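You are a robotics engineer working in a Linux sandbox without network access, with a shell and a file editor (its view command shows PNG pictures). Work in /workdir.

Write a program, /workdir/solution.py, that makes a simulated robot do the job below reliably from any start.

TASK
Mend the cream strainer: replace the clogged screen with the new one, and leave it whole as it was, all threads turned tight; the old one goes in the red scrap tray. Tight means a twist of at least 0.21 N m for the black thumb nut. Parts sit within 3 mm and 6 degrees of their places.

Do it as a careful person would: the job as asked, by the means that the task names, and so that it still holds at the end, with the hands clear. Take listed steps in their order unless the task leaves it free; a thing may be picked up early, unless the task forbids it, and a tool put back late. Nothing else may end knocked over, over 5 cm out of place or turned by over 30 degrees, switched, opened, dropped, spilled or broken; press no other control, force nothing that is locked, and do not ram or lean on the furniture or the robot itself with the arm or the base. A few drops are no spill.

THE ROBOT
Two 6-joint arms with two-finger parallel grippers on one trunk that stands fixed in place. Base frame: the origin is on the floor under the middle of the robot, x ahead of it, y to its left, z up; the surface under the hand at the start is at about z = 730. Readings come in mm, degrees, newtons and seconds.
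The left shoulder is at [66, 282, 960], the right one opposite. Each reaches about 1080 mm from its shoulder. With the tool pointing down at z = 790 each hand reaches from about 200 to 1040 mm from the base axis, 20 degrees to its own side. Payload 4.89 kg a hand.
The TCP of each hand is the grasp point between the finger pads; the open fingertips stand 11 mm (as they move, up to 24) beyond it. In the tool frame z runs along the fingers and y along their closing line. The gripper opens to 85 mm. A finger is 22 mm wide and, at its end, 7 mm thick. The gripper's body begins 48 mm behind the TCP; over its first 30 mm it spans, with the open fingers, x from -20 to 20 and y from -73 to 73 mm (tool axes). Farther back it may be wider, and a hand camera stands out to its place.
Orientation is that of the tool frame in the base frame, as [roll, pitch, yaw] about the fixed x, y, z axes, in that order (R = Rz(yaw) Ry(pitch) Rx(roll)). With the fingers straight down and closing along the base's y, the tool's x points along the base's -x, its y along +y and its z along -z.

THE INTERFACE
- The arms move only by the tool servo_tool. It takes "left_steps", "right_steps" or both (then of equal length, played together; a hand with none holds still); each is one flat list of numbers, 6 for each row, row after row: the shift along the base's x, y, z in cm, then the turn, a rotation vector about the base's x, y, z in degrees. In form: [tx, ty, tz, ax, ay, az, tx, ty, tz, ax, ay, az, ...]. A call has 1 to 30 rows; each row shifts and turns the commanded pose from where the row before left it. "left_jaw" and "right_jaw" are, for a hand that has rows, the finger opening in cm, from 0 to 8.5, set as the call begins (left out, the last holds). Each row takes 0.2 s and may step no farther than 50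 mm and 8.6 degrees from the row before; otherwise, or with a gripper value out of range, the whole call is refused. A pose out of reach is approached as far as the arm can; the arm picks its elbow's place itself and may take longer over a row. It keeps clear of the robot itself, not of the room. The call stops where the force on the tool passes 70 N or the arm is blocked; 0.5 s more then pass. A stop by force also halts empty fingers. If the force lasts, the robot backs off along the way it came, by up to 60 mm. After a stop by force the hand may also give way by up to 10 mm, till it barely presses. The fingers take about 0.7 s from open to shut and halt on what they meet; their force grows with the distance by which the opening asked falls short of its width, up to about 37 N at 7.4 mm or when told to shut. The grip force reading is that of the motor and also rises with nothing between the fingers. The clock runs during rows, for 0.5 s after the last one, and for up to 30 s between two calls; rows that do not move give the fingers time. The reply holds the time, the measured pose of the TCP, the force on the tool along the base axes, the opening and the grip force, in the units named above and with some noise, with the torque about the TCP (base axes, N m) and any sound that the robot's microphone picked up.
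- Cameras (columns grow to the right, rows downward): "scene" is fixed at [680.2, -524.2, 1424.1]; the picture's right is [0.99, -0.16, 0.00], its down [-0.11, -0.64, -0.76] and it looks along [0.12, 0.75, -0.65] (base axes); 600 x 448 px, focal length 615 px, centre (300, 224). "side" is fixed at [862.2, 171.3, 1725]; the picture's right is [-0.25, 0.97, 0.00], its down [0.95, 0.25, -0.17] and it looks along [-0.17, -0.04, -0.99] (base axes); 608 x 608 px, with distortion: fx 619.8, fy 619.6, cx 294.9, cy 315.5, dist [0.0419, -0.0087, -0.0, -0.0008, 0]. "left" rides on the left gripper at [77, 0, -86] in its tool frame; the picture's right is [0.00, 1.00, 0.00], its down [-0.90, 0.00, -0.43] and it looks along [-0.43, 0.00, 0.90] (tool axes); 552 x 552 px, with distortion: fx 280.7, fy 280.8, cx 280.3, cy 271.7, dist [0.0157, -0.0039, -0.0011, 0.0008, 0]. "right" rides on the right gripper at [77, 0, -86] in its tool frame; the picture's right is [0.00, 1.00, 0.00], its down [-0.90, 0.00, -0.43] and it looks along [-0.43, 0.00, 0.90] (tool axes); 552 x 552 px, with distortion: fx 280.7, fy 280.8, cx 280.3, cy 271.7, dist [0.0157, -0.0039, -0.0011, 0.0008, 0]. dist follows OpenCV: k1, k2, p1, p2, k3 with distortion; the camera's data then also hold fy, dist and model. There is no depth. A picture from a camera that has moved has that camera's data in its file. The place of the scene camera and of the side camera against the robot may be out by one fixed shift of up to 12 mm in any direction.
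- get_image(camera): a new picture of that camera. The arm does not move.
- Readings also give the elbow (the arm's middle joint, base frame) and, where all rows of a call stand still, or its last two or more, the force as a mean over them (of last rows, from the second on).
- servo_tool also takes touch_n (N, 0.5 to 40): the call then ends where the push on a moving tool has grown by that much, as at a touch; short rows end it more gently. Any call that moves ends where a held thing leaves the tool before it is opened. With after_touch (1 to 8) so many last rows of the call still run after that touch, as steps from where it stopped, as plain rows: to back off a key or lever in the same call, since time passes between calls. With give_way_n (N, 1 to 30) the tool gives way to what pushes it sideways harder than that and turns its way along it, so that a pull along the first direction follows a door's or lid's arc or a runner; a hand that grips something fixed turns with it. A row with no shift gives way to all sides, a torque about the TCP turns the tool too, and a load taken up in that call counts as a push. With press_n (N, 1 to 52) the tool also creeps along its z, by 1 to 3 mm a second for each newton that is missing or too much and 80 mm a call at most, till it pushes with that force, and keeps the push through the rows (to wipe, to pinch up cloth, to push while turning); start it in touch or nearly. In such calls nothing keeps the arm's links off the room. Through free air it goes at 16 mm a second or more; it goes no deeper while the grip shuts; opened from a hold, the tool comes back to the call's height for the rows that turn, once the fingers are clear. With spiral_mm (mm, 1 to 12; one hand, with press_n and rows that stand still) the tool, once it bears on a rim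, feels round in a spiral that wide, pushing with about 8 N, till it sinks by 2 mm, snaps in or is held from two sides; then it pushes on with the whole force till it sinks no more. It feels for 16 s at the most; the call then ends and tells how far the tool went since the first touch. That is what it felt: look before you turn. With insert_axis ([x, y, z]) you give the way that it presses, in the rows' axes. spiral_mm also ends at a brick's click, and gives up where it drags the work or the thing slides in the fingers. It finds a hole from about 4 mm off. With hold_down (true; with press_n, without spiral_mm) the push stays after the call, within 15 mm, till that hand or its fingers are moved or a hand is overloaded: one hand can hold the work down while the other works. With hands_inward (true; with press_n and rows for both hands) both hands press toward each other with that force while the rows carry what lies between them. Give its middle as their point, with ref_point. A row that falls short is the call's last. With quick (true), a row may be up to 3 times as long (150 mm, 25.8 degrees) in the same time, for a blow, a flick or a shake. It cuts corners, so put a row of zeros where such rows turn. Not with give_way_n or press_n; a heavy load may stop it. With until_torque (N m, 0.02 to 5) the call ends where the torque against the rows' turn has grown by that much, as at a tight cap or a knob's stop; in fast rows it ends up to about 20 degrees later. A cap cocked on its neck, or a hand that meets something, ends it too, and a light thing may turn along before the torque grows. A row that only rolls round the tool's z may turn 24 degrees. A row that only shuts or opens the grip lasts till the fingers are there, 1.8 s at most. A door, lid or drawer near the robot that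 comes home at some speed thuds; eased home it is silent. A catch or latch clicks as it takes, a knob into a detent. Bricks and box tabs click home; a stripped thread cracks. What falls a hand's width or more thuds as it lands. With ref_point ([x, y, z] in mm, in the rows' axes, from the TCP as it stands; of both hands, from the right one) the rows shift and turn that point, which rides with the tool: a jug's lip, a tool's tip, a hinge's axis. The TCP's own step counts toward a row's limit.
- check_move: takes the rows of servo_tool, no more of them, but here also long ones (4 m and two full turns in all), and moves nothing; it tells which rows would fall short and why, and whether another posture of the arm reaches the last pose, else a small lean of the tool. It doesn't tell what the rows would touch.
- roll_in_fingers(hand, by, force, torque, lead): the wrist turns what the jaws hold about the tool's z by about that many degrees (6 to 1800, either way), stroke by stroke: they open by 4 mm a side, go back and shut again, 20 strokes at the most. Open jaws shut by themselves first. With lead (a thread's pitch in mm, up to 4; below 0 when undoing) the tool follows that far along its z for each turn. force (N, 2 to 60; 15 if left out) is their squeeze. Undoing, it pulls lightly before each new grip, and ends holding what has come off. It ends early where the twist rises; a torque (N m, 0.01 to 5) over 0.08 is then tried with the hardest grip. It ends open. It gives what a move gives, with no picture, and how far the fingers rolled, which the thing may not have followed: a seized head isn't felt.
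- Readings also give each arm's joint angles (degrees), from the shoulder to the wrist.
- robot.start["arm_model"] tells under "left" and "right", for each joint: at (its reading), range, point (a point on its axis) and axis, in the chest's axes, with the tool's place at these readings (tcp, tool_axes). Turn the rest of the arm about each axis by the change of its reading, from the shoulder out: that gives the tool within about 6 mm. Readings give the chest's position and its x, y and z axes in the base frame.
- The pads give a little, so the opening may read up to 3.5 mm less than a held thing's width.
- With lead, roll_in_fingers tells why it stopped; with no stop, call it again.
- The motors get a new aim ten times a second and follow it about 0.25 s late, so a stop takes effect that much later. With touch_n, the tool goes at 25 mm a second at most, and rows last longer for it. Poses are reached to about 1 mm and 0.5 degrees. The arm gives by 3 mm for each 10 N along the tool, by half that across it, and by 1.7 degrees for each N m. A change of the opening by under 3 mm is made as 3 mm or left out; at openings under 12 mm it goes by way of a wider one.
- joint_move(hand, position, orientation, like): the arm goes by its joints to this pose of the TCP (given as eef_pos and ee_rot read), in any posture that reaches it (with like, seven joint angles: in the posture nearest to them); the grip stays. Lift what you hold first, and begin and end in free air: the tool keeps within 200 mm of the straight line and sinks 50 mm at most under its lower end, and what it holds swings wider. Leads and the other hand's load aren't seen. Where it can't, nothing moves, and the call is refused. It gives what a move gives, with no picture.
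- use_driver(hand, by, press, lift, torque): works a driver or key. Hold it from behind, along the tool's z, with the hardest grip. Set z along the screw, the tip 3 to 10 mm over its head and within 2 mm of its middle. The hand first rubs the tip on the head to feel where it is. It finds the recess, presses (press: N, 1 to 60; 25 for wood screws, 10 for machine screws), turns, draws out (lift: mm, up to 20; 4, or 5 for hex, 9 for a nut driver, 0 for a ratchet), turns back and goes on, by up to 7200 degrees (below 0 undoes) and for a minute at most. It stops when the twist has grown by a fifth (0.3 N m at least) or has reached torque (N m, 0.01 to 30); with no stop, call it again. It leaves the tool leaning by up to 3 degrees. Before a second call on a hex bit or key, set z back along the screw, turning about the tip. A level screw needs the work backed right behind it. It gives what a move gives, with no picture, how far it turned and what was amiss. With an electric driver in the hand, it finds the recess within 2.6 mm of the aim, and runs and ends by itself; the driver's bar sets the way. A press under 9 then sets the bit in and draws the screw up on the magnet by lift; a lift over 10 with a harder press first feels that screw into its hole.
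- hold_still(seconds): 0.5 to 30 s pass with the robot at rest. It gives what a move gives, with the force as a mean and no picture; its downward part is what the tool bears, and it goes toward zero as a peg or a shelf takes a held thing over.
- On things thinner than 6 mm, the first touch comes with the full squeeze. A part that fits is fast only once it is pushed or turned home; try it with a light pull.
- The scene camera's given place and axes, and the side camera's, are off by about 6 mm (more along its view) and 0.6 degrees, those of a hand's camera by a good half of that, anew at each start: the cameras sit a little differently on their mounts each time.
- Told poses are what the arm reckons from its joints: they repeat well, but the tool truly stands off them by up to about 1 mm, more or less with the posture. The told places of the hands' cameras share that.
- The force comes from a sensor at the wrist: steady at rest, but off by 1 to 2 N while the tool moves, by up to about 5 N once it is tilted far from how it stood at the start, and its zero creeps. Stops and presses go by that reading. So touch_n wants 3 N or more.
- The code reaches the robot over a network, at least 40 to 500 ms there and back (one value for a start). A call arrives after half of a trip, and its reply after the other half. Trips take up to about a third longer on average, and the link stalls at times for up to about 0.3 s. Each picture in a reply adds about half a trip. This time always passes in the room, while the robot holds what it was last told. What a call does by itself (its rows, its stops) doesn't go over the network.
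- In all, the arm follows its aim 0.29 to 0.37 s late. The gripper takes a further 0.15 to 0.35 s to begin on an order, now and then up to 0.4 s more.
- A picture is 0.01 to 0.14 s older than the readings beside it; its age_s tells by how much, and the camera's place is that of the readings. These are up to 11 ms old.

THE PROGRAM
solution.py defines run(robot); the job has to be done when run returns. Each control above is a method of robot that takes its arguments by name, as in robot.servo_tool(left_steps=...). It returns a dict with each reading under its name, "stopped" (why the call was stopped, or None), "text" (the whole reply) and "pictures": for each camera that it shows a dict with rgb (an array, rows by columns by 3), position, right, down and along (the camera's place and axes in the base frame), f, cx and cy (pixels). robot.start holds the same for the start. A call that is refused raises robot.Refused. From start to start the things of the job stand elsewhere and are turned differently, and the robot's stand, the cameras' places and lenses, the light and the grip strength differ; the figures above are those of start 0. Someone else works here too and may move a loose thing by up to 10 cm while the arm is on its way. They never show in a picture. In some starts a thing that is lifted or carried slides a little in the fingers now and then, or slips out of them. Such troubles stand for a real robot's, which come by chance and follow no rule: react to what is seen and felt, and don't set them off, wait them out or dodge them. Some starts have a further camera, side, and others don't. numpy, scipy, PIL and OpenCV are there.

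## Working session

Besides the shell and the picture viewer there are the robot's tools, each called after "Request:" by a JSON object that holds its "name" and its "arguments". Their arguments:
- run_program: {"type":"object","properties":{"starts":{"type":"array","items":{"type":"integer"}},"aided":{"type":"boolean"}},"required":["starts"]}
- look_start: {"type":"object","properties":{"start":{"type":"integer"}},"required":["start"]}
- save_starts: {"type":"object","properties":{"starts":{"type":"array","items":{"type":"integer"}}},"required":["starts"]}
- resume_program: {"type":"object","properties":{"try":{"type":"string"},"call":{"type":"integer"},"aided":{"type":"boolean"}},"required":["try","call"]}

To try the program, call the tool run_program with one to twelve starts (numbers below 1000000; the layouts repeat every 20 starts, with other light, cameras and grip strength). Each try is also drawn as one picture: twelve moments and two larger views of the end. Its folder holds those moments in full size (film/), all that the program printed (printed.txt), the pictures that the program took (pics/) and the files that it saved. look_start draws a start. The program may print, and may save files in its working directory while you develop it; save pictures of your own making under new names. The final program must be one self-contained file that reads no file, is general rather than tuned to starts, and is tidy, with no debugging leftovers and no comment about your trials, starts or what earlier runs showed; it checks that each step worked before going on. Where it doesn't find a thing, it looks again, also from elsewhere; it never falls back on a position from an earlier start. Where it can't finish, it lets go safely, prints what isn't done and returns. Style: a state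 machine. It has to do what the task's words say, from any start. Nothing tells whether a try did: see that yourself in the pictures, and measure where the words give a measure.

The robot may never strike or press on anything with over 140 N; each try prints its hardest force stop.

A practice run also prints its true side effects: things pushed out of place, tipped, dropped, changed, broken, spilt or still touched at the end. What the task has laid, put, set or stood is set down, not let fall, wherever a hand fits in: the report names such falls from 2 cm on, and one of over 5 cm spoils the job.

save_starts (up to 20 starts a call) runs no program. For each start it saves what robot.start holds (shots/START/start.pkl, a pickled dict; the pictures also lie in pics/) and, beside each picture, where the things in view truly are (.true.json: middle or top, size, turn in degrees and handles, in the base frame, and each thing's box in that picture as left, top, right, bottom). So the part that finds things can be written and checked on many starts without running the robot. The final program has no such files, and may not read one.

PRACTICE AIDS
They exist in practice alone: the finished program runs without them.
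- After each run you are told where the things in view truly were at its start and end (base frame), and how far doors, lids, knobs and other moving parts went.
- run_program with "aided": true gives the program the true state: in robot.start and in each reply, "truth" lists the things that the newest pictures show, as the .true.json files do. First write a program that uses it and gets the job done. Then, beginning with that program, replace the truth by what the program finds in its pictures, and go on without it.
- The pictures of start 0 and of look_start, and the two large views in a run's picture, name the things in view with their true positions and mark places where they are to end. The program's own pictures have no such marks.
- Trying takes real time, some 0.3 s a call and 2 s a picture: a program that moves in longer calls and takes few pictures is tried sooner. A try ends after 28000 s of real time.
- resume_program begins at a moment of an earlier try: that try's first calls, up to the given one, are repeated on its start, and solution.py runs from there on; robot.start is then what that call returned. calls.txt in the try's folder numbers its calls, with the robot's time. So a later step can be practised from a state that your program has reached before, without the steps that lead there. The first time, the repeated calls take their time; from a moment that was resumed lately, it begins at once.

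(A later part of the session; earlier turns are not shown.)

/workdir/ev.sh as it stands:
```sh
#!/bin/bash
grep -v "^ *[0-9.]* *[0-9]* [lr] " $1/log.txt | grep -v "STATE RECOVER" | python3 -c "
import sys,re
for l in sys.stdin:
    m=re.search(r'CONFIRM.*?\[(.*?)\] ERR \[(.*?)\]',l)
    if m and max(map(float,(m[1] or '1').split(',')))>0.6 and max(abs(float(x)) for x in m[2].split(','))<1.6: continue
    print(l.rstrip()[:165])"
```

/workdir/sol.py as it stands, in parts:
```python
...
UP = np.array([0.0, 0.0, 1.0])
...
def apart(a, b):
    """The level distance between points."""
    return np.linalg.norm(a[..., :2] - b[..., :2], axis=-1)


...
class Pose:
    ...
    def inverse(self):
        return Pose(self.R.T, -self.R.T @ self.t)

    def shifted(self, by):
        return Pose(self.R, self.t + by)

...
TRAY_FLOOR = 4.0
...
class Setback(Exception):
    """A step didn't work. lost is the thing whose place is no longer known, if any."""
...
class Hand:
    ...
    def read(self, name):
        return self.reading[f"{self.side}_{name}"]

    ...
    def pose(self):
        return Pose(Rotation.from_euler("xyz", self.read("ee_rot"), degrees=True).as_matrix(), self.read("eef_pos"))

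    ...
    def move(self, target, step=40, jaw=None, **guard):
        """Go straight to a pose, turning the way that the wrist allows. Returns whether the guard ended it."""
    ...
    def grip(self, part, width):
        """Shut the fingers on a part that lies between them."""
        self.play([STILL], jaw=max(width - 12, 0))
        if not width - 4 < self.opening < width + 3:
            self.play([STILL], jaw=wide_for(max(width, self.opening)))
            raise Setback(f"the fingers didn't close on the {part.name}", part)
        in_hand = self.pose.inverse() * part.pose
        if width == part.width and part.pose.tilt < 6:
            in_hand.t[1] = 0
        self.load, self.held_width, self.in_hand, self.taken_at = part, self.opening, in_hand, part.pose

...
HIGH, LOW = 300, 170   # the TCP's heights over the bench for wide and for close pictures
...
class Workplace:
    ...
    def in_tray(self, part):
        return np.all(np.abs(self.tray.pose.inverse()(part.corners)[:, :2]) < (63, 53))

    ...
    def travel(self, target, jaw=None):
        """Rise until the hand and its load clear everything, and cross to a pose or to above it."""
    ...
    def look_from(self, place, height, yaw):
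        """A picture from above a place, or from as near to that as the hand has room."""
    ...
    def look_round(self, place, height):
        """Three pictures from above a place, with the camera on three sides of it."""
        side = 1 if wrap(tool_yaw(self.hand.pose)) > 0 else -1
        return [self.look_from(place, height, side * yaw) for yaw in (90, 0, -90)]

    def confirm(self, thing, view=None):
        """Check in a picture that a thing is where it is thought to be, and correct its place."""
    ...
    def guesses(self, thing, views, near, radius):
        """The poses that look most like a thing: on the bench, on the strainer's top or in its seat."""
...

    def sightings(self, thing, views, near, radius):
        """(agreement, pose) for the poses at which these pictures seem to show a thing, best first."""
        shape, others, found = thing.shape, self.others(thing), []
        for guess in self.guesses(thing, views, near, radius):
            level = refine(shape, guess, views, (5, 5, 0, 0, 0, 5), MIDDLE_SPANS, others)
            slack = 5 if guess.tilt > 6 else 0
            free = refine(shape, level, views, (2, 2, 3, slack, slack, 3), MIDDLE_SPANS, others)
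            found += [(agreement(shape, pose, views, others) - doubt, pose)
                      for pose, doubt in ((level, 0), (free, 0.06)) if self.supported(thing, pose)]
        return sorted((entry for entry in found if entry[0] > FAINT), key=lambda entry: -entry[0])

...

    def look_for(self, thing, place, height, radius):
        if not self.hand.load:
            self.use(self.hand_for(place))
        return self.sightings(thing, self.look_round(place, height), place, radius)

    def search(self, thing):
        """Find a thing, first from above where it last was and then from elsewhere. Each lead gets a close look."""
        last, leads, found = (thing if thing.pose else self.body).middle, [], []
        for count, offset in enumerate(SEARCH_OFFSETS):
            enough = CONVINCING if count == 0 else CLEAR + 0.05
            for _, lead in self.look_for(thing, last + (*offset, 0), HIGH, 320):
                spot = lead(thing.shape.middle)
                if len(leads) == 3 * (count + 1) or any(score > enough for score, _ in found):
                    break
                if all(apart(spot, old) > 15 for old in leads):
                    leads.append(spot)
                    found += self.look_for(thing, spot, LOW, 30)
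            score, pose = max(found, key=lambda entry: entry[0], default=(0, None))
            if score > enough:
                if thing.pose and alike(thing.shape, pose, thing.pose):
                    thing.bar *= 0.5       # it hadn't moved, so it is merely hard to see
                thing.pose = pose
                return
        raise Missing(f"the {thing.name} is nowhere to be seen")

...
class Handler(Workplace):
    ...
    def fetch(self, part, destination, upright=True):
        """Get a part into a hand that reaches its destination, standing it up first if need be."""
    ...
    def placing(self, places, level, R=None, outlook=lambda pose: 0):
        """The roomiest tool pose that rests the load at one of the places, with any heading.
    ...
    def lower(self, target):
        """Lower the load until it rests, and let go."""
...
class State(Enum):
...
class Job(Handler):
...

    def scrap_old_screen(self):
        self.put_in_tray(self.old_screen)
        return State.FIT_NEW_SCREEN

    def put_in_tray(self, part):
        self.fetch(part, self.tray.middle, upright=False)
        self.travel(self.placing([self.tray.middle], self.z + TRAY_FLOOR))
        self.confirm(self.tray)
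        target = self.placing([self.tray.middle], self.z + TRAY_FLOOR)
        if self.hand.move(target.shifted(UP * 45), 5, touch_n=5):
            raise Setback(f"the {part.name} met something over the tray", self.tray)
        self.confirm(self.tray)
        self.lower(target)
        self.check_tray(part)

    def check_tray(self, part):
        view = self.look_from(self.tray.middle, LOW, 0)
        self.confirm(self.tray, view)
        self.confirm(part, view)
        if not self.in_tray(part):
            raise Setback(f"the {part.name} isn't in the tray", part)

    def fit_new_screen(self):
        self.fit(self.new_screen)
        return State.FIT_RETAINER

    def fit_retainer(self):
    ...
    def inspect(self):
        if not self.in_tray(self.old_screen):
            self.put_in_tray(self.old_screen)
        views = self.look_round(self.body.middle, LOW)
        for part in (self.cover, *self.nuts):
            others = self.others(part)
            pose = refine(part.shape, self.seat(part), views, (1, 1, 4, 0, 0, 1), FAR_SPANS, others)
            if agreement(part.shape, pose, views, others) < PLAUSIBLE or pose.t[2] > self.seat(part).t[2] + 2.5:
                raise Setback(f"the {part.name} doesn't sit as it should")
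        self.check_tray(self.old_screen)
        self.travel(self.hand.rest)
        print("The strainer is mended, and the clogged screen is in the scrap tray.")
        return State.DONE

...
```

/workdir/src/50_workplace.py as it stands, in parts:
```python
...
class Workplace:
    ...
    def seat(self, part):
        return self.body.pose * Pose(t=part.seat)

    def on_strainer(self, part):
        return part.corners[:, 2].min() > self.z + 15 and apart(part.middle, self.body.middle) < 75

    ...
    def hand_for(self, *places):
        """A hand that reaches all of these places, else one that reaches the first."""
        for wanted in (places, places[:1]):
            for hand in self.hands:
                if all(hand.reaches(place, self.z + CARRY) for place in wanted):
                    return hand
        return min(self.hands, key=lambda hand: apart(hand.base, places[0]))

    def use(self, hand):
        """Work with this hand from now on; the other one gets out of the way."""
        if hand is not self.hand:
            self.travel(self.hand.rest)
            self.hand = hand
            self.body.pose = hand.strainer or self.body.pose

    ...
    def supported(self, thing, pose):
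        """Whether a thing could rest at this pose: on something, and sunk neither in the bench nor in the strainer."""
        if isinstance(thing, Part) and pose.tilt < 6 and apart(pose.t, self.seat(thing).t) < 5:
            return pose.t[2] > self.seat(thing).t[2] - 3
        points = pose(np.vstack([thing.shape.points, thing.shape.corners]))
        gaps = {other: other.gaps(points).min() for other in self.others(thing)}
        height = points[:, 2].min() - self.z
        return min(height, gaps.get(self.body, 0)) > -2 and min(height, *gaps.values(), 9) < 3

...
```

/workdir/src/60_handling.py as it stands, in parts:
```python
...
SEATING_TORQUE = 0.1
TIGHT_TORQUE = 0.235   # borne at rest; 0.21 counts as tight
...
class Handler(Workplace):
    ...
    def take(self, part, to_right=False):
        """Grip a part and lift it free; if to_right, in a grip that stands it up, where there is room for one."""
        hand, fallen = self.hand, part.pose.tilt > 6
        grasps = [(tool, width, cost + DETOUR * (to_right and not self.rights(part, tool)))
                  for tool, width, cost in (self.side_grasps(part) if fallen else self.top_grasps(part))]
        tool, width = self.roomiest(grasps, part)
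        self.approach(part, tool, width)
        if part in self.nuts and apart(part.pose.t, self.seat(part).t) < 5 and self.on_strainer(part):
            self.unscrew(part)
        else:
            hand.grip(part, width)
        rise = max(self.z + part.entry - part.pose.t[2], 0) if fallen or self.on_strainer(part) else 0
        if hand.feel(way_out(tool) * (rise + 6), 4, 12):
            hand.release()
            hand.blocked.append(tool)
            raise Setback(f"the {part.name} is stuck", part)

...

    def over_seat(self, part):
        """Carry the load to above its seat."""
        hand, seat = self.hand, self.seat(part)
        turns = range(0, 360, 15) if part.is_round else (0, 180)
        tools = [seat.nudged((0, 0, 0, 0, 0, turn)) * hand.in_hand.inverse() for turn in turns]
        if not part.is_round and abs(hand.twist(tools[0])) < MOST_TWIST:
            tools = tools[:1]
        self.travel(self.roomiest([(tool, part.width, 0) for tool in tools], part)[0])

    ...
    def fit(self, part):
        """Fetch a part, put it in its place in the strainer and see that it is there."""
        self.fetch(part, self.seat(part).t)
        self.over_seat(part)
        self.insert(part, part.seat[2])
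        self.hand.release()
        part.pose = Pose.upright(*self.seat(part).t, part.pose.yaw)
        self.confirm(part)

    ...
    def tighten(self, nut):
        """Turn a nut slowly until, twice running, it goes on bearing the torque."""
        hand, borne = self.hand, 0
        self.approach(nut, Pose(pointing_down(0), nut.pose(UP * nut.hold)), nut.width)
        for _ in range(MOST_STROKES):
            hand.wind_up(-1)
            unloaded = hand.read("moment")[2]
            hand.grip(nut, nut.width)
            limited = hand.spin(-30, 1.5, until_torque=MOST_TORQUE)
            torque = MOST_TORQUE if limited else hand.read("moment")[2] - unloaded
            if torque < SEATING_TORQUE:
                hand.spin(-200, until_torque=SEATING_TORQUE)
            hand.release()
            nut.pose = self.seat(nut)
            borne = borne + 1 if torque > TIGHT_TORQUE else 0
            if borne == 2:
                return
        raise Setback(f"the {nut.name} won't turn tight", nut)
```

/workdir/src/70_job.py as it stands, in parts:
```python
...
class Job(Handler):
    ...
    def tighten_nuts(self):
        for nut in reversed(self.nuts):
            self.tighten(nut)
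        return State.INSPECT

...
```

```bash
cd /workdir && ./ev.sh runs/019_start0 | cut -c1-150; grep -B6 "SETBACK the fingers didn" runs/019_start0/log.txt | cut -c1-190 | head -8
```

```text
   0.0 STATE TEST clogged screen
 439.6 DROPPED clogged screen
 452.6 PICK [2, 3, 4] clogged screen 0.88 [0.49, 0.49] [794.0, -53.0, 749.0] ERR [1.7, -0.3, -3.2] tilt 90/90 yaw 93.6/94.0
 478.2 PICK [5, 6, 7] clogged screen 0.84 [0.39, 0.39] [793.0, -53.0, 752.0] ERR [0.5, 0.3, -0.3] tilt 91/90 yaw 93.9/94.0
 478.2 STATE SCRAP_OLD_SCREEN
 478.2 GRASP clogged screen lean 1 w 37 cost 21 rights False
 504.6 SETBACK the fingers didn't close on the clogged screen [0.74, 0.74] view 10 ERR [0.3, 0.1, -0.3] tilt 91/90 yaw 93.9/94.0
 518.3 PICK [11, 12, 13] clogged screen 0.89 [0.49, 0.42] [794.0, -51.0, 749.0] ERR [0.7, 0.5, -3.2] tilt 90/90 yaw 94.5/94.0
 543.9 PICK [14, 15, 16] clogged screen 0.87 [0.36, 0.35] [793.0, -52.0, 751.0] ERR [0.4, 0.2, -0.8] tilt 91/90 yaw -86.1/94.0
 543.9 STATE SCRAP_OLD_SCREEN
 543.9 GRASP clogged screen lean 2 w 37 cost 24 rights False
 570.5 SETBACK the fingers didn't close on the clogged screen [0.8, 0.8] view 19 ERR [-1.2, 0.2, -0.8] tilt 91/90 yaw -86.2/94.0
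 584.1 PICK [20, 21, 22] clogged screen 0.8 [0.42, 0.36] [793.0, -50.0, 752.0] ERR [0.0, 0.5, 0.1] tilt 89/90 yaw -86.1/94.0
 609.7 PICK [23, 24, 25] clogged screen 0.87 [0.48, 0.4] [793.0, -50.0, 752.0] ERR [0.2, 0.3, -0.1] tilt 89/90 yaw 94.2/94.0
 609.7 STATE SCRAP_OLD_SCREEN
 609.7 GRASP clogged screen lean 3 w 37 cost 31 rights False
 632.5 SETBACK the fingers didn't close on the clogged screen [0.82, 0.82] view 28 ERR [-0.7, 0.1, -0.1] tilt 89/90 yaw 94.1/94.0
 632.5 GIVE UP
 632.5 STATE TEST clogged screen
 645.9 PICK [29, 30, 31] clogged screen 0.84 [0.44, 0.36] [794.0, -47.0, 752.0] ERR [1.2, 0.6, -0.3] tilt 92/90 yaw -85.5/94.0
 670.0 PICK [32, 33, 34] clogged screen 0.81 [0.41, 0.39] [793.0, -48.0, 752.0] ERR [0.4, 0.2, -0.4] tilt 91/90 yaw -85.7/94.0
 670.0 GRASP clogged screen lean 26 w 37 cost 38 rights False
 705.7 DROPPED clogged screen
 718.7 PICK [38, 39, 40] clogged screen 0.9 [0.5, 0.46] [837.0, -18.0, 749.0] ERR [1.8, 0.3, -4.2] tilt 90/90 yaw -93.7/-94.0
 750.5 PICK [41, 42, 43] clogged screen 0.91 [0.47, 0.46] [836.0, -18.0, 752.0] ERR [0.9, 0.3, -1.0] tilt 89/90 yaw -94.2/-94.0
 750.5 STATE SCRAP_OLD_SCREEN
 750.5 GRASP clogged screen lean 4 w 37 cost 13 rights False
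 762.3 CONFIRM 45 clogged screen [0.76, 0.75] ERR [1.6, 0.2, -1.0] tilt 89/90 yaw -94.1/-94.0
 765.6 CONFIRM 46 clogged screen [0.69, 0.68] ERR [1.9, 0.1, -1.0] tilt 89/90 yaw -94.1/-94.0
 781.6 SETBACK the scrap tray isn't where it was [0.03, 0.03] view 47 ERR [17.3, -69.7, 0.2] tilt 0/0 yaw 3.7/5.0
 797.2 PICK [48, 49, 50] scrap tray 0.81 [0.56, 0.53] [816.0, -15.0, 745.0] ERR [-0.5, 1.4, 0.2] tilt 0/0 yaw 4.7/5.0
 830.0 PICK [51, 52, 53] scrap tray none 0.22
 847.1 PICK [54, 55, 56] scrap tray 0.74 [] [816.0, -18.0, 745.0] ERR [-0.7, -1.6, -0.0] tilt 0/0 yaw 4.7/5.0
 861.4 DOWN [-0.6, -0.6, -0.9]
 861.4 STATE SCRAP_OLD_SCREEN
 867.0 GRASP clogged screen lean 15 w 70.0 cost 1 rights False
 907.8 DOWN [-0.1, 0.7, 0.1]
 912.9 STATE TEST clogged screen
 912.9 GRASP clogged screen lean 4 w 37 cost 12 rights False
 942.6 DROPPED clogged screen
 955.9 PICK [66, 67, 68] clogged screen 0.97 [0.44, 0.37] [734.0, -130.0, 749.0] ERR [0.1, -0.1, -0.2] tilt 90/90 yaw -88.5/91.0
 978.4 PICK [69, 70, 71] clogged screen 0.96 [0.44, 0.38] [734.0, -130.0, 749.0] ERR [0.1, -0.1, -0.2] tilt 90/90 yaw -88.4/91.0
 978.4 STATE SCRAP_OLD_SCREEN
 978.4 GRASP clogged screen lean 0 w 70.0 cost 0 rights False
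1014.7 CONFIRM 76 scrap tray [0.86, 0.87] ERR [-1.3, 1.7, -0.0] tilt 0/0 yaw 4.9/5.0
1021.6 DOWN [0.2, 0.1, 0.2]
1026.3 SETBACK the clogged screen isn't where it was [0.37, 0.33] view 77 ERR [6.0, -6.8, -0.2] tilt 90/90 yaw 131.6/-48.0
1038.6 PICK [78, 79, 80] clogged screen 0.85 [0.38, 0.37] [810.0, -9.0, 753.0] ERR [0.4, 0.5, -0.1] tilt 89/90 yaw -48.4/-48.0
1064.8 PICK [81, 82, 83] clogged screen 0.86 [0.51, 0.5] [811.0, -9.0, 753.0] ERR [0.5, 0.4, -0.4] tilt 90/90 yaw 131.7/-48.0
1064.8 STATE SCRAP_OLD_SCREEN
1064.8 GRASP clogged screen lean 15 w 37 cost 21 rights False
1102.5 DOWN [0.1, 0.7, 0.0]
1108.9 CONFIRM 89 scrap tray [0.79, 0.79] ERR [-1.4, 1.6, -0.0] tilt 0/0 yaw 4.9/5.0
 494.2   32 l 9 [0.4, -0.3, -33.3, -0.0, -0.3, 0.2] {'touch_n': 5} -> [804.7, -51.1, 766.6] [178.5, -0.2, 3.8] F [0.2, 0.0, 0.2] Mz 0.0 o 48.0 j7 -153.0  
 494.2 CONFIRM 10 clogged screen [0.74, 0.74] ERR [0.3, 0.1, -0.3] tilt 91/90 yaw 93.9/94.0
 496.1   34 l 2 [0.3, -0.3, 0.4, 0.0, 0.1, 0.1]  -> [804.6, -51.2, 767.7] [178.5, -0.2, 4.3] F [0.3, 0.2, 0.0] Mz -0.01 o 48.0 j7 -152.4  
 497.4   35 l 2 [0.4, -0.3, -0.2, 0.0, 0.1, -0.2]  -> [805.6, -52.2, 767.6] [178.5, -0.2, 3.8] F [0.5, 0.2, 0.0] Mz 0.0 o 48.0 j7 -152.9  
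 503.3   36 l 1 [0.0, 0.0, 0.0, 0.0, 0.0, 0.0] {'left_jaw': 2.5} -> [805.6, -52.2, 767.9] [178.6, -0.4, 3.8] F [0.9, 0.1, 0.5] Mz -0.06 o 40.1 j7 -152.8  
 504.6   37 l 1 [0.0, 0.0, 0.0, 0.0, 0.0, 0.0] {'left_jaw': 5.11} -> [805.6, -52.3, 767.1] [178.8, 0.1, 3.8] F [0.2, 0.4, -0.1] Mz -0.01 o 50.9 j7 -152.9  
 504.6 SETBACK the fingers didn't close on the clogged screen [0.74, 0.74] view 10 ERR [0.3, 0.1, -0.3] tilt 91/90 yaw 93.9/94.0
--
```

View /workdir/runs/019_start0/film.png

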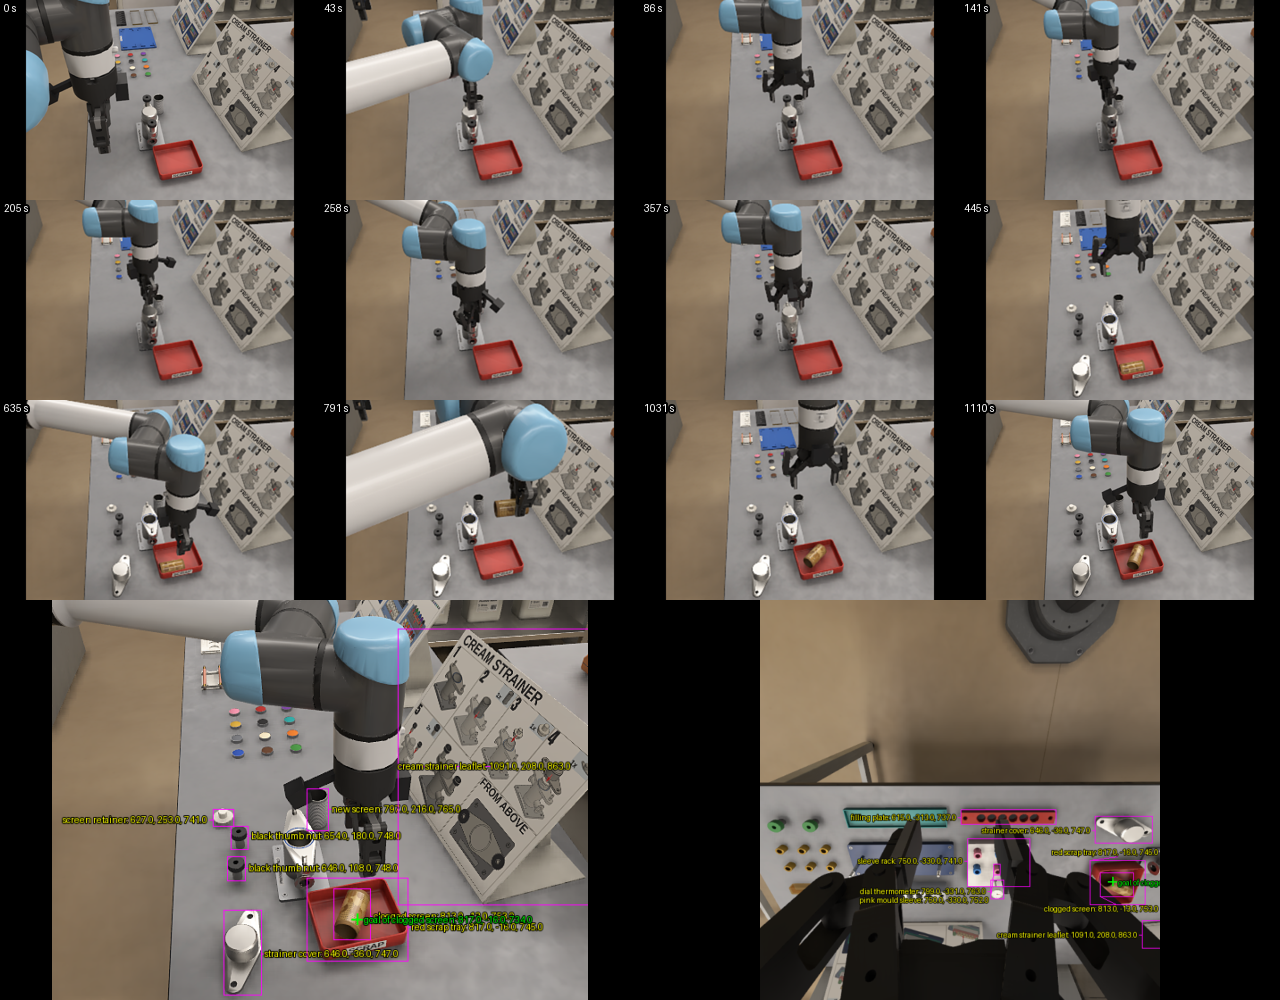

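```bash
cd /workdir && python3 - <<'E'
p='src/40_hand.py'; s=open(p).read()
s=s.replace("self.opening < width + 3:","self.opening < width + 5:")
open(p,'w').write(s)
p='src/50_workplace.py'; s=open(p).read()
s=s.replace('''    def sightings(self, thing, views, near, radius):''','''    def sightings(self, thing, views, near, radius, leads=()):''')
s=s.replace("for guess in self.guesses(thing, views, near, radius):","for guess in (*leads, *self.guesses(thing, views, near, radius)):")
s=s.replace('''    def look_for(self, thing, place, height, radius):
''','''    def look_for(self, thing, place, height, radius, leads=()):
''')
s=s.replace("self.look_round(place, height), place, radius)\n\n    def search","self.look_round(place, height), place, radius, leads)\n\n    def search")
s=s.replace("self.look_for(thing, spot, LOW, 30)","self.look_for(thing, spot, LOW, 30, [lead])")
open(p,'w').write(s)
p='src/70_job.py'; s=open(p).read()
old=s[s.index('    def scrap_old_screen'):s.index('    def fit_new_screen')]
new='''    def scrap_old_screen(self):
        self.see_to_tray()
        return State.FIT_NEW_SCREEN

    def see_to_tray(self):
        """Put the clogged screen in the tray unless it is there, and see that it is."""
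        part = self.old_screen
        if not self.in_tray(part):
            self.put_in_tray(part)
        view = self.look_from(self.tray.middle, LOW, 0)
        self.confirm(self.tray, view)
        self.confirm(part, view)
        if not self.in_tray(part):
            raise Setback(f"the {part.name} isn't in the tray", part)

    def put_in_tray(self, part):
        self.fetch(part, self.tray.middle, upright=False)
        self.travel(self.placing([self.tray.middle], self.z + TRAY_FLOOR))
        self.confirm(self.tray)
        target = self.placing([self.tray.middle], self.z + TRAY_FLOOR)
        if self.hand.move(target.shifted(UP * 45), 5, touch_n=5):
            raise Setback(f"the {part.name} met something over the tray", self.tray)
        self.confirm(self.tray)
        self.lower(target)

'''
s=s.replace(old,new)
s=s.replace('''        if not self.in_tray(self.old_screen):
            self.put_in_tray(self.old_screen)
        views = self.look_round(self.body.middle, LOW)''','''        self.see_to_tray()
        views = self.look_round(self.body.middle, LOW)''')
s=s.replace('''        self.check_tray(self.old_screen)
''','')
open(p,'w').write(s)
E
./build.sh; grep -n "def in_tray" -A2 sol.py
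```

```text
874:    def in_tray(self, part):
875-        return np.all(np.abs(self.tray.pose.inverse()(part.corners)[:, :2]) < (63, 53))
876-
```

```bash
cd /workdir && for r in runs/010_* runs/015_*; do echo -n "$r: "; grep TWIST $r/log.txt | awk '{printf "%s%s %s@%s | ", substr($3,1,1), substr($4,1,1), $6, $NF}'; echo; done; awk '$1>850 && $1<880' runs/015_start6/log.txt | cut -c1-190
```

```text
runs/010_start0: fT -0.13@/-87.0 | fT -0.14@/173.0 | sF 0.57@/156.0 | sF 0.45@/154.0 | sF 0.58@-104.0 | sF 0.42@-106.0 | 
runs/010_start1: fT -0.1@/-98.0 | fT -0.18@/177.0 | sF 0.26@/162.0 | fT -0.36@/168.0 | sF 0.33@/159.0 | sF 0.36@/158.0 | sF 0.59@-115.0 | sF 0.46@-118.0 | 
runs/010_start12: fT -0.2@/120.0 | fT -0.2@0/-5.0 | sF 0.3@/-20.0 | sF 0.28@/-21.0 | sF 0.31@/109.0 | sF 0.31@/107.0 | 
runs/010_start2: fT -0.17@/-32.0 | fT -0.1@/170.0 | sF 0.53@/146.0 | sF 0.46@/144.0 | sF 0.38@/-43.0 | sF 0.41@/-45.0 | 
runs/015_start6: fT -0.14@/-73.0 | fT -0.11@-163.0 | sF 0.49@/179.0 | sF 0.18@/173.0 | sF 0.16@/172.0 | sF 0.26@/170.0 | sF 0.24@/169.0 | sF 0.41@/-84.0 | sF 0.27@/-93.0 | 
runs/015_start7: fT -0.2@5/-5.0 | fT -0.15@-160.0 | sF 0.64@/179.0 | sF 0.59@/178.0 | sF 0.5@/-19.0 | sF 0.53@/-21.0 | 
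runs/015_start8: fT -0.21@/-82.0 | fT -0.16@-122.0 | sF 0.37@-140.0 | sT -0.11@-142.0 | sF 0.29@/-94.0 | sT -0.32@/-99.0 | 
 850.2   363 l 6 [0.0, 0.0, 0.0, 0.9, 0.2, 131.4]  -> [700.4, -3.4, 854.7] [179.7, 0.5, -48.2] F [-1.0, 0.1, 0.5] Mz 0.01 o 38.1 j7 155.2  
 851.6   364 l 1 [0.0, 0.0, 0.0, 0.0, 0.0, 0.0] {'left_jaw': 1.6} -> [700.5, -3.3, 854.6] [179.8, 0.5, -48.8] F [-0.6, 1.5, 1.0] Mz 0.03 o 27.5 j7 154.6  
 857.6   365 l 20 [0.0, 0.0, 0.0, -0.3, 0.1, -30.0] {'until_torque': 0.7} -> [700.3, -3.2, 854.5] [179.7, 0.6, -77.6] F [-0.2, -0.9, 0.0] Mz 0.49 o 27.2 j7 126.0  
 857.6 TWIST slow False Mz 0.49 grip 42.2 /179.0
 859.2   367 l 1 [0.0, 0.0, 0.0, 0.0, 0.0, 0.0] {'left_jaw': 3.85} -> [700.3, -3.2, 854.5] [179.6, 0.5, -78.5] F [-0.1, 0.0, 0.9] Mz 0.01 o 38.7 j7 125.0  
 860.4   368 l 2 [0.0, 0.0, 0.0, 0.3, -0.2, 30.0]  -> [700.4, -3.2, 854.4] [179.6, 0.6, -48.3] F [0.7, -0.7, 1.5] Mz -0.01 o 38.7 j7 155.1  
 861.8   369 l 1 [0.0, 0.0, 0.0, 0.0, 0.0, 0.0] {'left_jaw': 1.6} -> [700.4, -3.2, 854.5] [179.7, 0.5, -48.3] F [0.1, -0.4, 1.7] Mz 0.1 o 27.2 j7 155.1  
 867.8   370 l 20 [0.0, 0.0, 0.0, -0.3, 0.1, -30.0] {'until_torque': 0.7} -> [700.2, -2.9, 854.3] [180.0, 0.4, -78.2] F [-0.6, 0.4, 0.4] Mz 0.18 o 27.2 j7 125.3  
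 867.8 TWIST slow False Mz 0.18 grip 44.1 /173.0
 869.5   372 l 1 [0.0, 0.0, 0.0, 0.0, 0.0, 0.0] {'left_jaw': 3.8200000000000003} -> [700.2, -2.9, 854.4] [180.0, 0.5, -78.3] F [-0.8, 0.6, 0.6] Mz 0.02 o 38.1 j7 125.2  
 870.7   373 l 2 [0.0, 0.0, 0.0, 0.1, -0.3, 29.8]  -> [700.1, -3.0, 854.7] [179.9, 0.4, -48.7] F [0.2, -0.4, 0.5] Mz 0.02 o 38.1 j7 154.7  
 872.3   374 l 1 [0.0, 0.0, 0.0, 0.0, 0.0, 0.0] {'left_jaw': 1.6} -> [700.2, -3.0, 854.7] [180.0, 0.4, -48.9] F [1.3, 0.1, 0.5] Mz 0.07 o 27.2 j7 154.6  
 878.7   375 l 20 [0.0, 0.0, 0.0, -0.1, 0.2, -30.0] {'until_torque': 0.7} -> [700.3, -2.7, 854.5] [179.7, 0.1, -78.4] F [0.3, 0.1, 0.9] Mz 0.16 o 27.2 j7 124.9  
 878.7 TWIST slow False Mz 0.16 grip 43.5 /172.0
```

```bash
cd /workdir && python3 - <<'E'
p='src/50_workplace.py'; s=open(p).read()
s=s.replace('''    def in_tray(self, part):
        return np.all(np.abs(self.tray.pose.inverse()(part.corners)[:, :2]) < (63, 53))
''','''    def over_its_seat(self, part, pose):
        return pose.tilt < 6 and apart(pose.t, self.seat(part).t) < 5

    def in_tray(self, part):
        corners = self.tray.pose.inverse()(part.corners)
        return np.all(np.abs(corners[:, :2]) < (64, 54)) and corners[:, 2].min() < 15
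''')
s=s.replace("if isinstance(thing, Part) and pose.tilt < 6 and apart(pose.t, self.seat(thing).t) < 5:","if isinstance(thing, Part) and self.over_its_seat(thing, pose):")
open(p,'w').write(s)
p='src/60_handling.py'; s=open(p).read()
s=s.replace("if part in self.nuts and apart(part.pose.t, self.seat(part).t) < 5 and self.on_strainer(part):","if part in self.nuts and self.over_its_seat(part, part.pose):")
s=s.replace('''        """Turn a nut slowly until, twice running, it goes on bearing the torque."""
        hand, borne = self.hand, 0
''','''        """Turn a nut slowly until it goes on bearing the torque, and then once more."""
        self.use(self.hand_for(nut.middle))
        hand, borne = self.hand, False
''')
s=s.replace('''            borne = borne + 1 if torque > TIGHT_TORQUE else 0
            if borne == 2:
                return
''','''            if borne and torque > SEATING_TORQUE:
                return
            borne = torque > TIGHT_TORQUE
''')
s=s.replace("def over_seat(self, part):","def carry_to_seat(self, part):").replace("self.over_seat(","self.carry_to_seat(")
open(p,'w').write(s)
p='src/70_job.py'; s=open(p).read()
s=s.replace('''        for nut in reversed(self.nuts):
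            self.tighten(nut)
''','''        self.run_down = {nut for nut in self.nuts if self.over_its_seat(nut, nut.pose)}
        if len(self.run_down) < len(self.nuts):
            return State.FIT_NUTS
        for nut in reversed(self.nuts):
            self.tighten(nut)
''')
open(p,'w').write(s)
E
./build.sh dev
```

```text
(no output)
```

```bash
cd /workdir; rm -rf src_v2; cp -r src src_v2
```

```text
(no output)
```

Request:
{"name": "run_program", "arguments": {"starts": [24,25,9,10,11,13], "aided": true}}

```text
start 24: the program ran to its end; ended at 988 s after 412 calls; force stops 0; side effects: none; picture: runs/020_start24/film.png
truly, at the start (base frame, mm): new screen middle [832.0, 112.0, 765.0], turned 110.0 degrees; strainer cover middle [700.0, 55.0, 825.0], turned -90.0 degrees; black thumb nut middle [700.0, 113.0, 832.0], turned -90.0 degrees; black thumb nut middle [700.0, -3.0, 832.0], turned -90.0 degrees; scrap top [689.0, -93.0, 734.0], turned 13.0 degrees; blue eye shadow middle [615.0, 404.0, 734.0], turned -90.0 degrees; grey eye shadow middle [615.0, 461.0, 734.0], turned -90.0 degrees; brown eye shadow middle [677.0, 404.0, 734.0], turned -90.0 degrees; cream eye shadow middle [677.0, 461.0, 734.0], turned -90.0 degrees; gold eye shadow middle [615.0, 518.0, 734.0], turned -90.0 degrees; green eye shadow middle [739.0, 404.0, 734.0], turned -90.0 degrees; pink mould sleeve middle [650.0, -330.0, 752.0], turned -90.0 degrees; black eye shadow middle [677.0, 518.0, 734.0], turned -90.0 degrees; filling plate middle [565.0, -363.0, 737.0], turned -90.0 degrees; orange eye shadow middle [739.0, 461.0, 734.0], turned -90.0 degrees; blue mould sleeve middle [650.0, -380.0, 752.0], turned -90.0 degrees
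truly, at the end (base frame, mm): new screen middle [700.0, 54.0, 787.0], turned -177.0 degrees; strainer cover middle [700.0, 55.0, 825.0], turned -90.0 degrees; black thumb nut middle [700.0, 113.0, 832.0], turned -95.0 degrees; black thumb nut middle [700.0, -3.0, 832.0], turned 164.0 degrees; clogged screen middle [687.0, -93.0, 769.0], turned -90.0 degrees; scrap top [689.0, -93.0, 734.0], turned 13.0 degrees; filling plate middle [565.0, -363.0, 737.0], turned -90.0 degrees; pink mould sleeve middle [650.0, -430.0, 752.0], turned -90.0 degrees; blue eye shadow middle [615.0, 404.0, 734.0], turned -90.0 degrees; blue mould sleeve middle [650.0, -380.0, 752.0], turned -90.0 degrees; grey eye shadow middle [615.0, 461.0, 734.0], turned -90.0 degrees; pink mould sleeve middle [650.0, -330.0, 752.0], turned -90.0 degrees; gold eye shadow middle [615.0, 518.0, 734.0], turned -90.0 degrees; blue mould sleeve middle [700.0, -430.0, 752.0], turned -90.0 degrees; pink eye shadow middle [615.0, 575.0, 734.0], turned -90.0 degrees; pink mould sleeve middle [700.0, -380.0, 752.0], turned -90.0 degrees
The strainer is mended, and the clogged screen is in the scrap tray.
sim 987.9 real 1836 pics 66

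start 25: the program ran to its end; ended at 878 s after 396 calls; force stops 0; side effects: none; picture: runs/020_start25/film.png
truly, at the start (base frame, mm): new screen middle [577.0, 33.0, 765.0], turned 26.0 degrees; strainer cover middle [700.0, 55.0, 825.0], turned -90.0 degrees; black thumb nut middle [700.0, 113.0, 832.0], turned -90.0 degrees; black thumb nut middle [700.0, -3.0, 832.0], turned -90.0 degrees; scrap top [760.0, -145.0, 734.0], turned -90.0 degrees; pink mould sleeve middle [650.0, -330.0, 752.0], turned -90.0 degrees; filling plate middle [565.0, -363.0, 737.0], turned -90.0 degrees; blue mould sleeve middle [700.0, -330.0, 752.0], turned -90.0 degrees; blue mould sleeve middle [650.0, -380.0, 752.0], turned -90.0 degrees; pink mould sleeve middle [700.0, -380.0, 752.0], turned -90.0 degrees; red scrap tray middle [760.0, -145.0, 745.0], turned -90.0 degrees; dial thermometer middle [749.0, -381.0, 763.0], turned -90.0 degrees; pink mould sleeve middle [650.0, -430.0, 752.0], turned -90.0 degrees; sleeve rack middle [700.0, -380.0, 741.0], turned -90.0 degrees; blue mould sleeve middle [700.0, -430.0, 752.0], turned -90.0 degrees; blue eye shadow middle [615.0, 404.0, 734.0], turned -90.0 degrees
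truly, at the end (base frame, mm): new screen middle [700.0, 55.0, 787.0], turned -24.0 degrees; strainer cover middle [701.0, 55.0, 825.0], turned -90.0 degrees; black thumb nut middle [700.0, 113.0, 832.0], turned 77.0 degrees; black thumb nut middle [700.0, -3.0, 832.0], turned 157.0 degrees; clogged screen middle [760.0, -144.0, 769.0], turned -110.0 degrees; scrap top [760.0, -145.0, 734.0], turned -90.0 degrees; filling plate middle [565.0, -363.0, 737.0], turned -90.0 degrees; blue eye shadow middle [615.0, 404.0, 734.0], turned -90.0 degrees; pink mould sleeve middle [650.0, -430.0, 752.0], turned -90.0 degrees; grey eye shadow middle [615.0, 461.0, 734.0], turned -90.0 degrees; blue mould sleeve middle [650.0, -380.0, 752.0], turned -90.0 degrees; pink mould sleeve middle [650.0, -330.0, 752.0], turned -90.0 degrees; gold eye shadow middle [615.0, 518.0, 734.0], turned -90.0 degrees; blue mould sleeve middle [700.0, -430.0, 752.0], turned -90.0 degrees; pink eye shadow middle [615.0, 575.0, 734.0], turned -90.0 degrees; pink mould sleeve middle [700.0, -380.0, 752.0], turned -90.0 degrees
The strainer is mended, and the clogged screen is in the scrap tray.
sim 877.6 real 1619 pics 64

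start 9: the program ran to its end; ended at 887 s after 396 calls; force stops 0; side effects: none; picture: runs/020_start9/film.png
truly, at the start (base frame, mm): new screen middle [741.0, 193.0, 765.0], turned -169.0 degrees; strainer cover middle [650.0, 5.0, 825.0], turned -90.0 degrees; black thumb nut middle [650.0, 63.0, 832.0], turned -90.0 degrees; black thumb nut middle [650.0, -53.0, 832.0], turned -90.0 degrees; scrap top [630.0, -151.0, 734.0], turned -153.0 degrees; red scrap tray middle [630.0, -151.0, 745.0], turned -153.0 degrees; pink mould sleeve middle [600.0, -380.0, 752.0], turned -90.0 degrees; blue mould sleeve middle [650.0, -380.0, 752.0], turned -90.0 degrees; dial thermometer middle [699.0, -431.0, 763.0], turned -90.0 degrees; blue mould sleeve middle [600.0, -430.0, 752.0], turned -90.0 degrees; pink mould sleeve middle [650.0, -430.0, 752.0], turned -90.0 degrees; filling plate middle [515.0, -413.0, 737.0], turned -90.0 degrees; sleeve rack middle [650.0, -430.0, 741.0], turned -90.0 degrees; blue eye shadow middle [565.0, 354.0, 734.0], turned -90.0 degrees; pink mould sleeve middle [600.0, -480.0, 752.0], turned -90.0 degrees; brown eye shadow middle [627.0, 354.0, 734.0], turned -90.0 degrees
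truly, at the end (base frame, mm): new screen middle [650.0, 5.0, 787.0], turned -108.0 degrees; strainer cover middle [650.0, 4.0, 825.0], turned -90.0 degrees; black thumb nut middle [650.0, 63.0, 832.0], turned -95.0 degrees; black thumb nut middle [650.0, -53.0, 832.0], turned 110.0 degrees; clogged screen middle [628.0, -151.0, 769.0], turned -90.0 degrees; scrap top [630.0, -151.0, 734.0], turned -153.0 degrees; filling plate middle [515.0, -413.0, 737.0], turned -90.0 degrees; blue mould sleeve middle [600.0, -430.0, 752.0], turned -90.0 degrees; pink mould sleeve middle [600.0, -380.0, 752.0], turned -90.0 degrees; pink mould sleeve middle [600.0, -480.0, 752.0], turned -90.0 degrees; blue eye shadow middle [565.0, 354.0, 734.0], turned -90.0 degrees; pink mould sleeve middle [650.0, -430.0, 752.0], turned -90.0 degrees; blue mould sleeve middle [650.0, -380.0, 752.0], turned -90.0 degrees; dial thermometer middle [699.0, -431.0, 763.0], turned -90.0 degrees; brown eye shadow middle [627.0, 354.0, 734.0], turned -90.0 degrees; sleeve rack middle [650.0, -430.0, 741.0], turned -90.0 degrees
The strainer is mended, and the clogged screen is in the scrap tray.
sim 887.0 real 1643 pics 64

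start 10: the program ran to its end; ended at 913 s after 399 calls; force stops 0; side effects: none; picture: runs/020_start10/film.png
truly, at the start (base frame, mm): new screen middle [769.0, -17.0, 765.0], turned -140.0 degrees; strainer cover middle [650.0, 5.0, 825.0], turned -90.0 degrees; black thumb nut middle [650.0, 63.0, 832.0], turned -90.0 degrees; black thumb nut middle [650.0, -53.0, 832.0], turned -90.0 degrees; scrap top [710.0, -195.0, 734.0], turned -90.0 degrees; dial thermometer middle [699.0, -431.0, 763.0], turned -90.0 degrees; blue mould sleeve middle [650.0, -380.0, 752.0], turned -90.0 degrees; pink mould sleeve middle [600.0, -380.0, 752.0], turned -90.0 degrees; red scrap tray middle [710.0, -195.0, 745.0], turned -90.0 degrees; pink mould sleeve middle [650.0, -430.0, 752.0], turned -90.0 degrees; blue mould sleeve middle [600.0, -430.0, 752.0], turned -90.0 degrees; sleeve rack middle [650.0, -430.0, 741.0], turned -90.0 degrees; blue mould sleeve middle [650.0, -480.0, 752.0], turned -90.0 degrees; pink mould sleeve middle [600.0, -480.0, 752.0], turned -90.0 degrees; filling plate middle [515.0, -413.0, 737.0], turned -90.0 degrees; cream strainer leaflet middle [953.0, -29.0, 863.0], turned -79.0 degrees
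truly, at the end (base frame, mm): new screen middle [650.0, 5.0, 787.0], turned 159.0 degrees; strainer cover middle [650.0, 5.0, 825.0], turned -90.0 degrees; black thumb nut middle [650.0, 63.0, 832.0], turned -22.0 degrees; black thumb nut middle [650.0, -53.0, 832.0], turned 171.0 degrees; clogged screen middle [709.0, -194.0, 769.0], turned -110.0 degrees; scrap top [710.0, -195.0, 734.0], turned -90.0 degrees; filling plate middle [515.0, -413.0, 737.0], turned -90.0 degrees; blue mould sleeve middle [600.0, -430.0, 752.0], turned -90.0 degrees; pink mould sleeve middle [600.0, -380.0, 752.0], turned -90.0 degrees; grey eye shadow middle [565.0, 411.0, 734.0], turned -90.0 degrees; pink mould sleeve middle [600.0, -480.0, 752.0], turned -90.0 degrees; blue eye shadow middle [565.0, 354.0, 734.0], turned -90.0 degrees; pink mould sleeve middle [650.0, -430.0, 752.0], turned -90.0 degrees; blue mould sleeve middle [650.0, -380.0, 752.0], turned -90.0 degrees; blue mould sleeve middle [650.0, -480.0, 752.0], turned -90.0 degrees; dial thermometer middle [699.0, -431.0, 763.0], turned -90.0 degrees
The strainer is mended, and the clogged screen is in the scrap tray.
sim 913.1 real 1634 pics 64

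start 11: the program ran to its end; ended at 1011 s after 451 calls; force stops 0; side effects: none; picture: runs/020_start11/film.png
truly, at the start (base frame, mm): new screen middle [725.0, 92.0, 765.0], turned 136.0 degrees; strainer cover middle [750.0, -45.0, 825.0], turned -90.0 degrees; black thumb nut middle [750.0, 13.0, 832.0], turned -90.0 degrees; black thumb nut middle [750.0, -103.0, 832.0], turned -90.0 degrees; scrap top [781.0, -178.0, 734.0], turned 22.0 degrees; blue eye shadow middle [665.0, 304.0, 734.0], turned -90.0 degrees; grey eye shadow middle [665.0, 361.0, 734.0], turned -90.0 degrees; brown eye shadow middle [727.0, 304.0, 734.0], turned -90.0 degrees; cream eye shadow middle [727.0, 361.0, 734.0], turned -90.0 degrees; gold eye shadow middle [665.0, 418.0, 734.0], turned -90.0 degrees; red scrap tray middle [781.0, -178.0, 745.0], turned 22.0 degrees; pink mould sleeve middle [700.0, -430.0, 752.0], turned -90.0 degrees; green eye shadow middle [789.0, 304.0, 734.0], turned -90.0 degrees
truly, at the end (base frame, mm): new screen middle [750.0, -46.0, 787.0], turned 73.0 degrees; strainer cover middle [751.0, -46.0, 825.0], turned -90.0 degrees; black thumb nut middle [750.0, 13.0, 832.0], turned -23.0 degrees; black thumb nut middle [750.0, -103.0, 832.0], turned -145.0 degrees; clogged screen middle [779.0, -178.0, 769.0], turned -90.0 degrees; scrap top [781.0, -178.0, 734.0], turned 22.0 degrees; filling plate middle [615.0, -463.0, 737.0], turned -90.0 degrees; gold eye shadow middle [665.0, 418.0, 734.0], turned -90.0 degrees; pink eye shadow middle [665.0, 475.0, 734.0], turned -90.0 degrees; pink mould sleeve middle [700.0, -430.0, 752.0], turned -90.0 degrees; grey eye shadow middle [665.0, 361.0, 734.0], turned -90.0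 degrees; blue mould sleeve middle [700.0, -480.0, 752.0], turned -90.0 degrees; blue eye shadow middle [665.0, 304.0, 734.0], turned -90.0 degrees; pink mould sleeve middle [700.0, -530.0, 752.0], turned -90.0 degrees; double-ended brush middle [598.0, 645.0, 743.0], turned -90.0 degrees; black eye shadow middle [727.0, 418.0, 734.0], turned -90.0 degrees
Setback in 'screw on the thumb nuts': the second thumb nut isn't where it was
The strainer is mended, and the clogged screen is in the scrap tray.
sim 1011.0 real 1856 pics 84

start 13: the program ran to its end; ended at 982 s after 433 calls; force stops 0; side effects: none; picture: runs/020_start13/film.png
truly, at the start (base frame, mm): new screen middle [578.0, 58.0, 765.0], turned -134.0 degrees; strainer cover middle [650.0, -45.0, 825.0], turned -90.0 degrees; black thumb nut middle [650.0, 13.0, 832.0], turned -90.0 degrees; black thumb nut middle [650.0, -103.0, 832.0], turned -90.0 degrees; scrap top [674.0, -176.0, 734.0], turned -171.0 degrees; pink mould sleeve middle [600.0, -430.0, 752.0], turned -90.0 degrees; brown eye shadow middle [627.0, 304.0, 734.0], turned -90.0 degrees; blue eye shadow middle [565.0, 304.0, 734.0], turned -90.0 degrees; green eye shadow middle [689.0, 304.0, 734.0], turned -90.0 degrees; cream eye shadow middle [627.0, 361.0, 734.0], turned -90.0 degrees; grey eye shadow middle [565.0, 361.0, 734.0], turned -90.0 degrees; filling plate middle [515.0, -463.0, 737.0], turned -90.0 degrees; orange eye shadow middle [689.0, 361.0, 734.0], turned -90.0 degrees; blue mould sleeve middle [650.0, -430.0, 752.0], turned -90.0 degrees; blue mould sleeve middle [600.0, -480.0, 752.0], turned -90.0 degrees; black eye shadow middle [627.0, 418.0, 734.0], turned -90.0 degrees
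truly, at the end (base frame, mm): new screen middle [650.0, -45.0, 787.0], turned 136.0 degrees; strainer cover middle [650.0, -46.0, 825.0], turned -90.0 degrees; black thumb nut middle [650.0, 13.0, 832.0], turned -28.0 degrees; black thumb nut middle [650.0, -103.0, 832.0], turned 164.0 degrees; clogged screen middle [673.0, -175.0, 769.0], turned -90.0 degrees; scrap top [674.0, -176.0, 734.0], turned -171.0 degrees; filling plate middle [515.0, -463.0, 737.0], turned -90.0 degrees; pink mould sleeve middle [600.0, -430.0, 752.0], turned -90.0 degrees; gold eye shadow middle [565.0, 418.0, 734.0], turned -90.0 degrees; blue mould sleeve middle [600.0, -480.0, 752.0], turned -90.0 degrees; pink eye shadow middle [565.0, 475.0, 734.0], turned -90.0 degrees; grey eye shadow middle [565.0, 361.0, 734.0], turned -90.0 degrees; pink mould sleeve middle [600.0, -530.0, 752.0], turned -90.0 degrees; blue eye shadow middle [565.0, 304.0, 734.0], turned -90.0 degrees; blue mould sleeve middle [650.0, -430.0, 752.0], turned -90.0 degrees; pink mould sleeve middle [650.0, -480.0, 752.0], turned -90.0 degrees
Setback in 'calibrate the cameras and survey the bench': the fingers didn't meet the cover
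Setback in 'calibrate the cameras and survey the bench': the fingers didn't meet the cover
The strainer is mended, and the clogged screen is in the scrap tray.
sim 982.4 real 1757 pics 76
```

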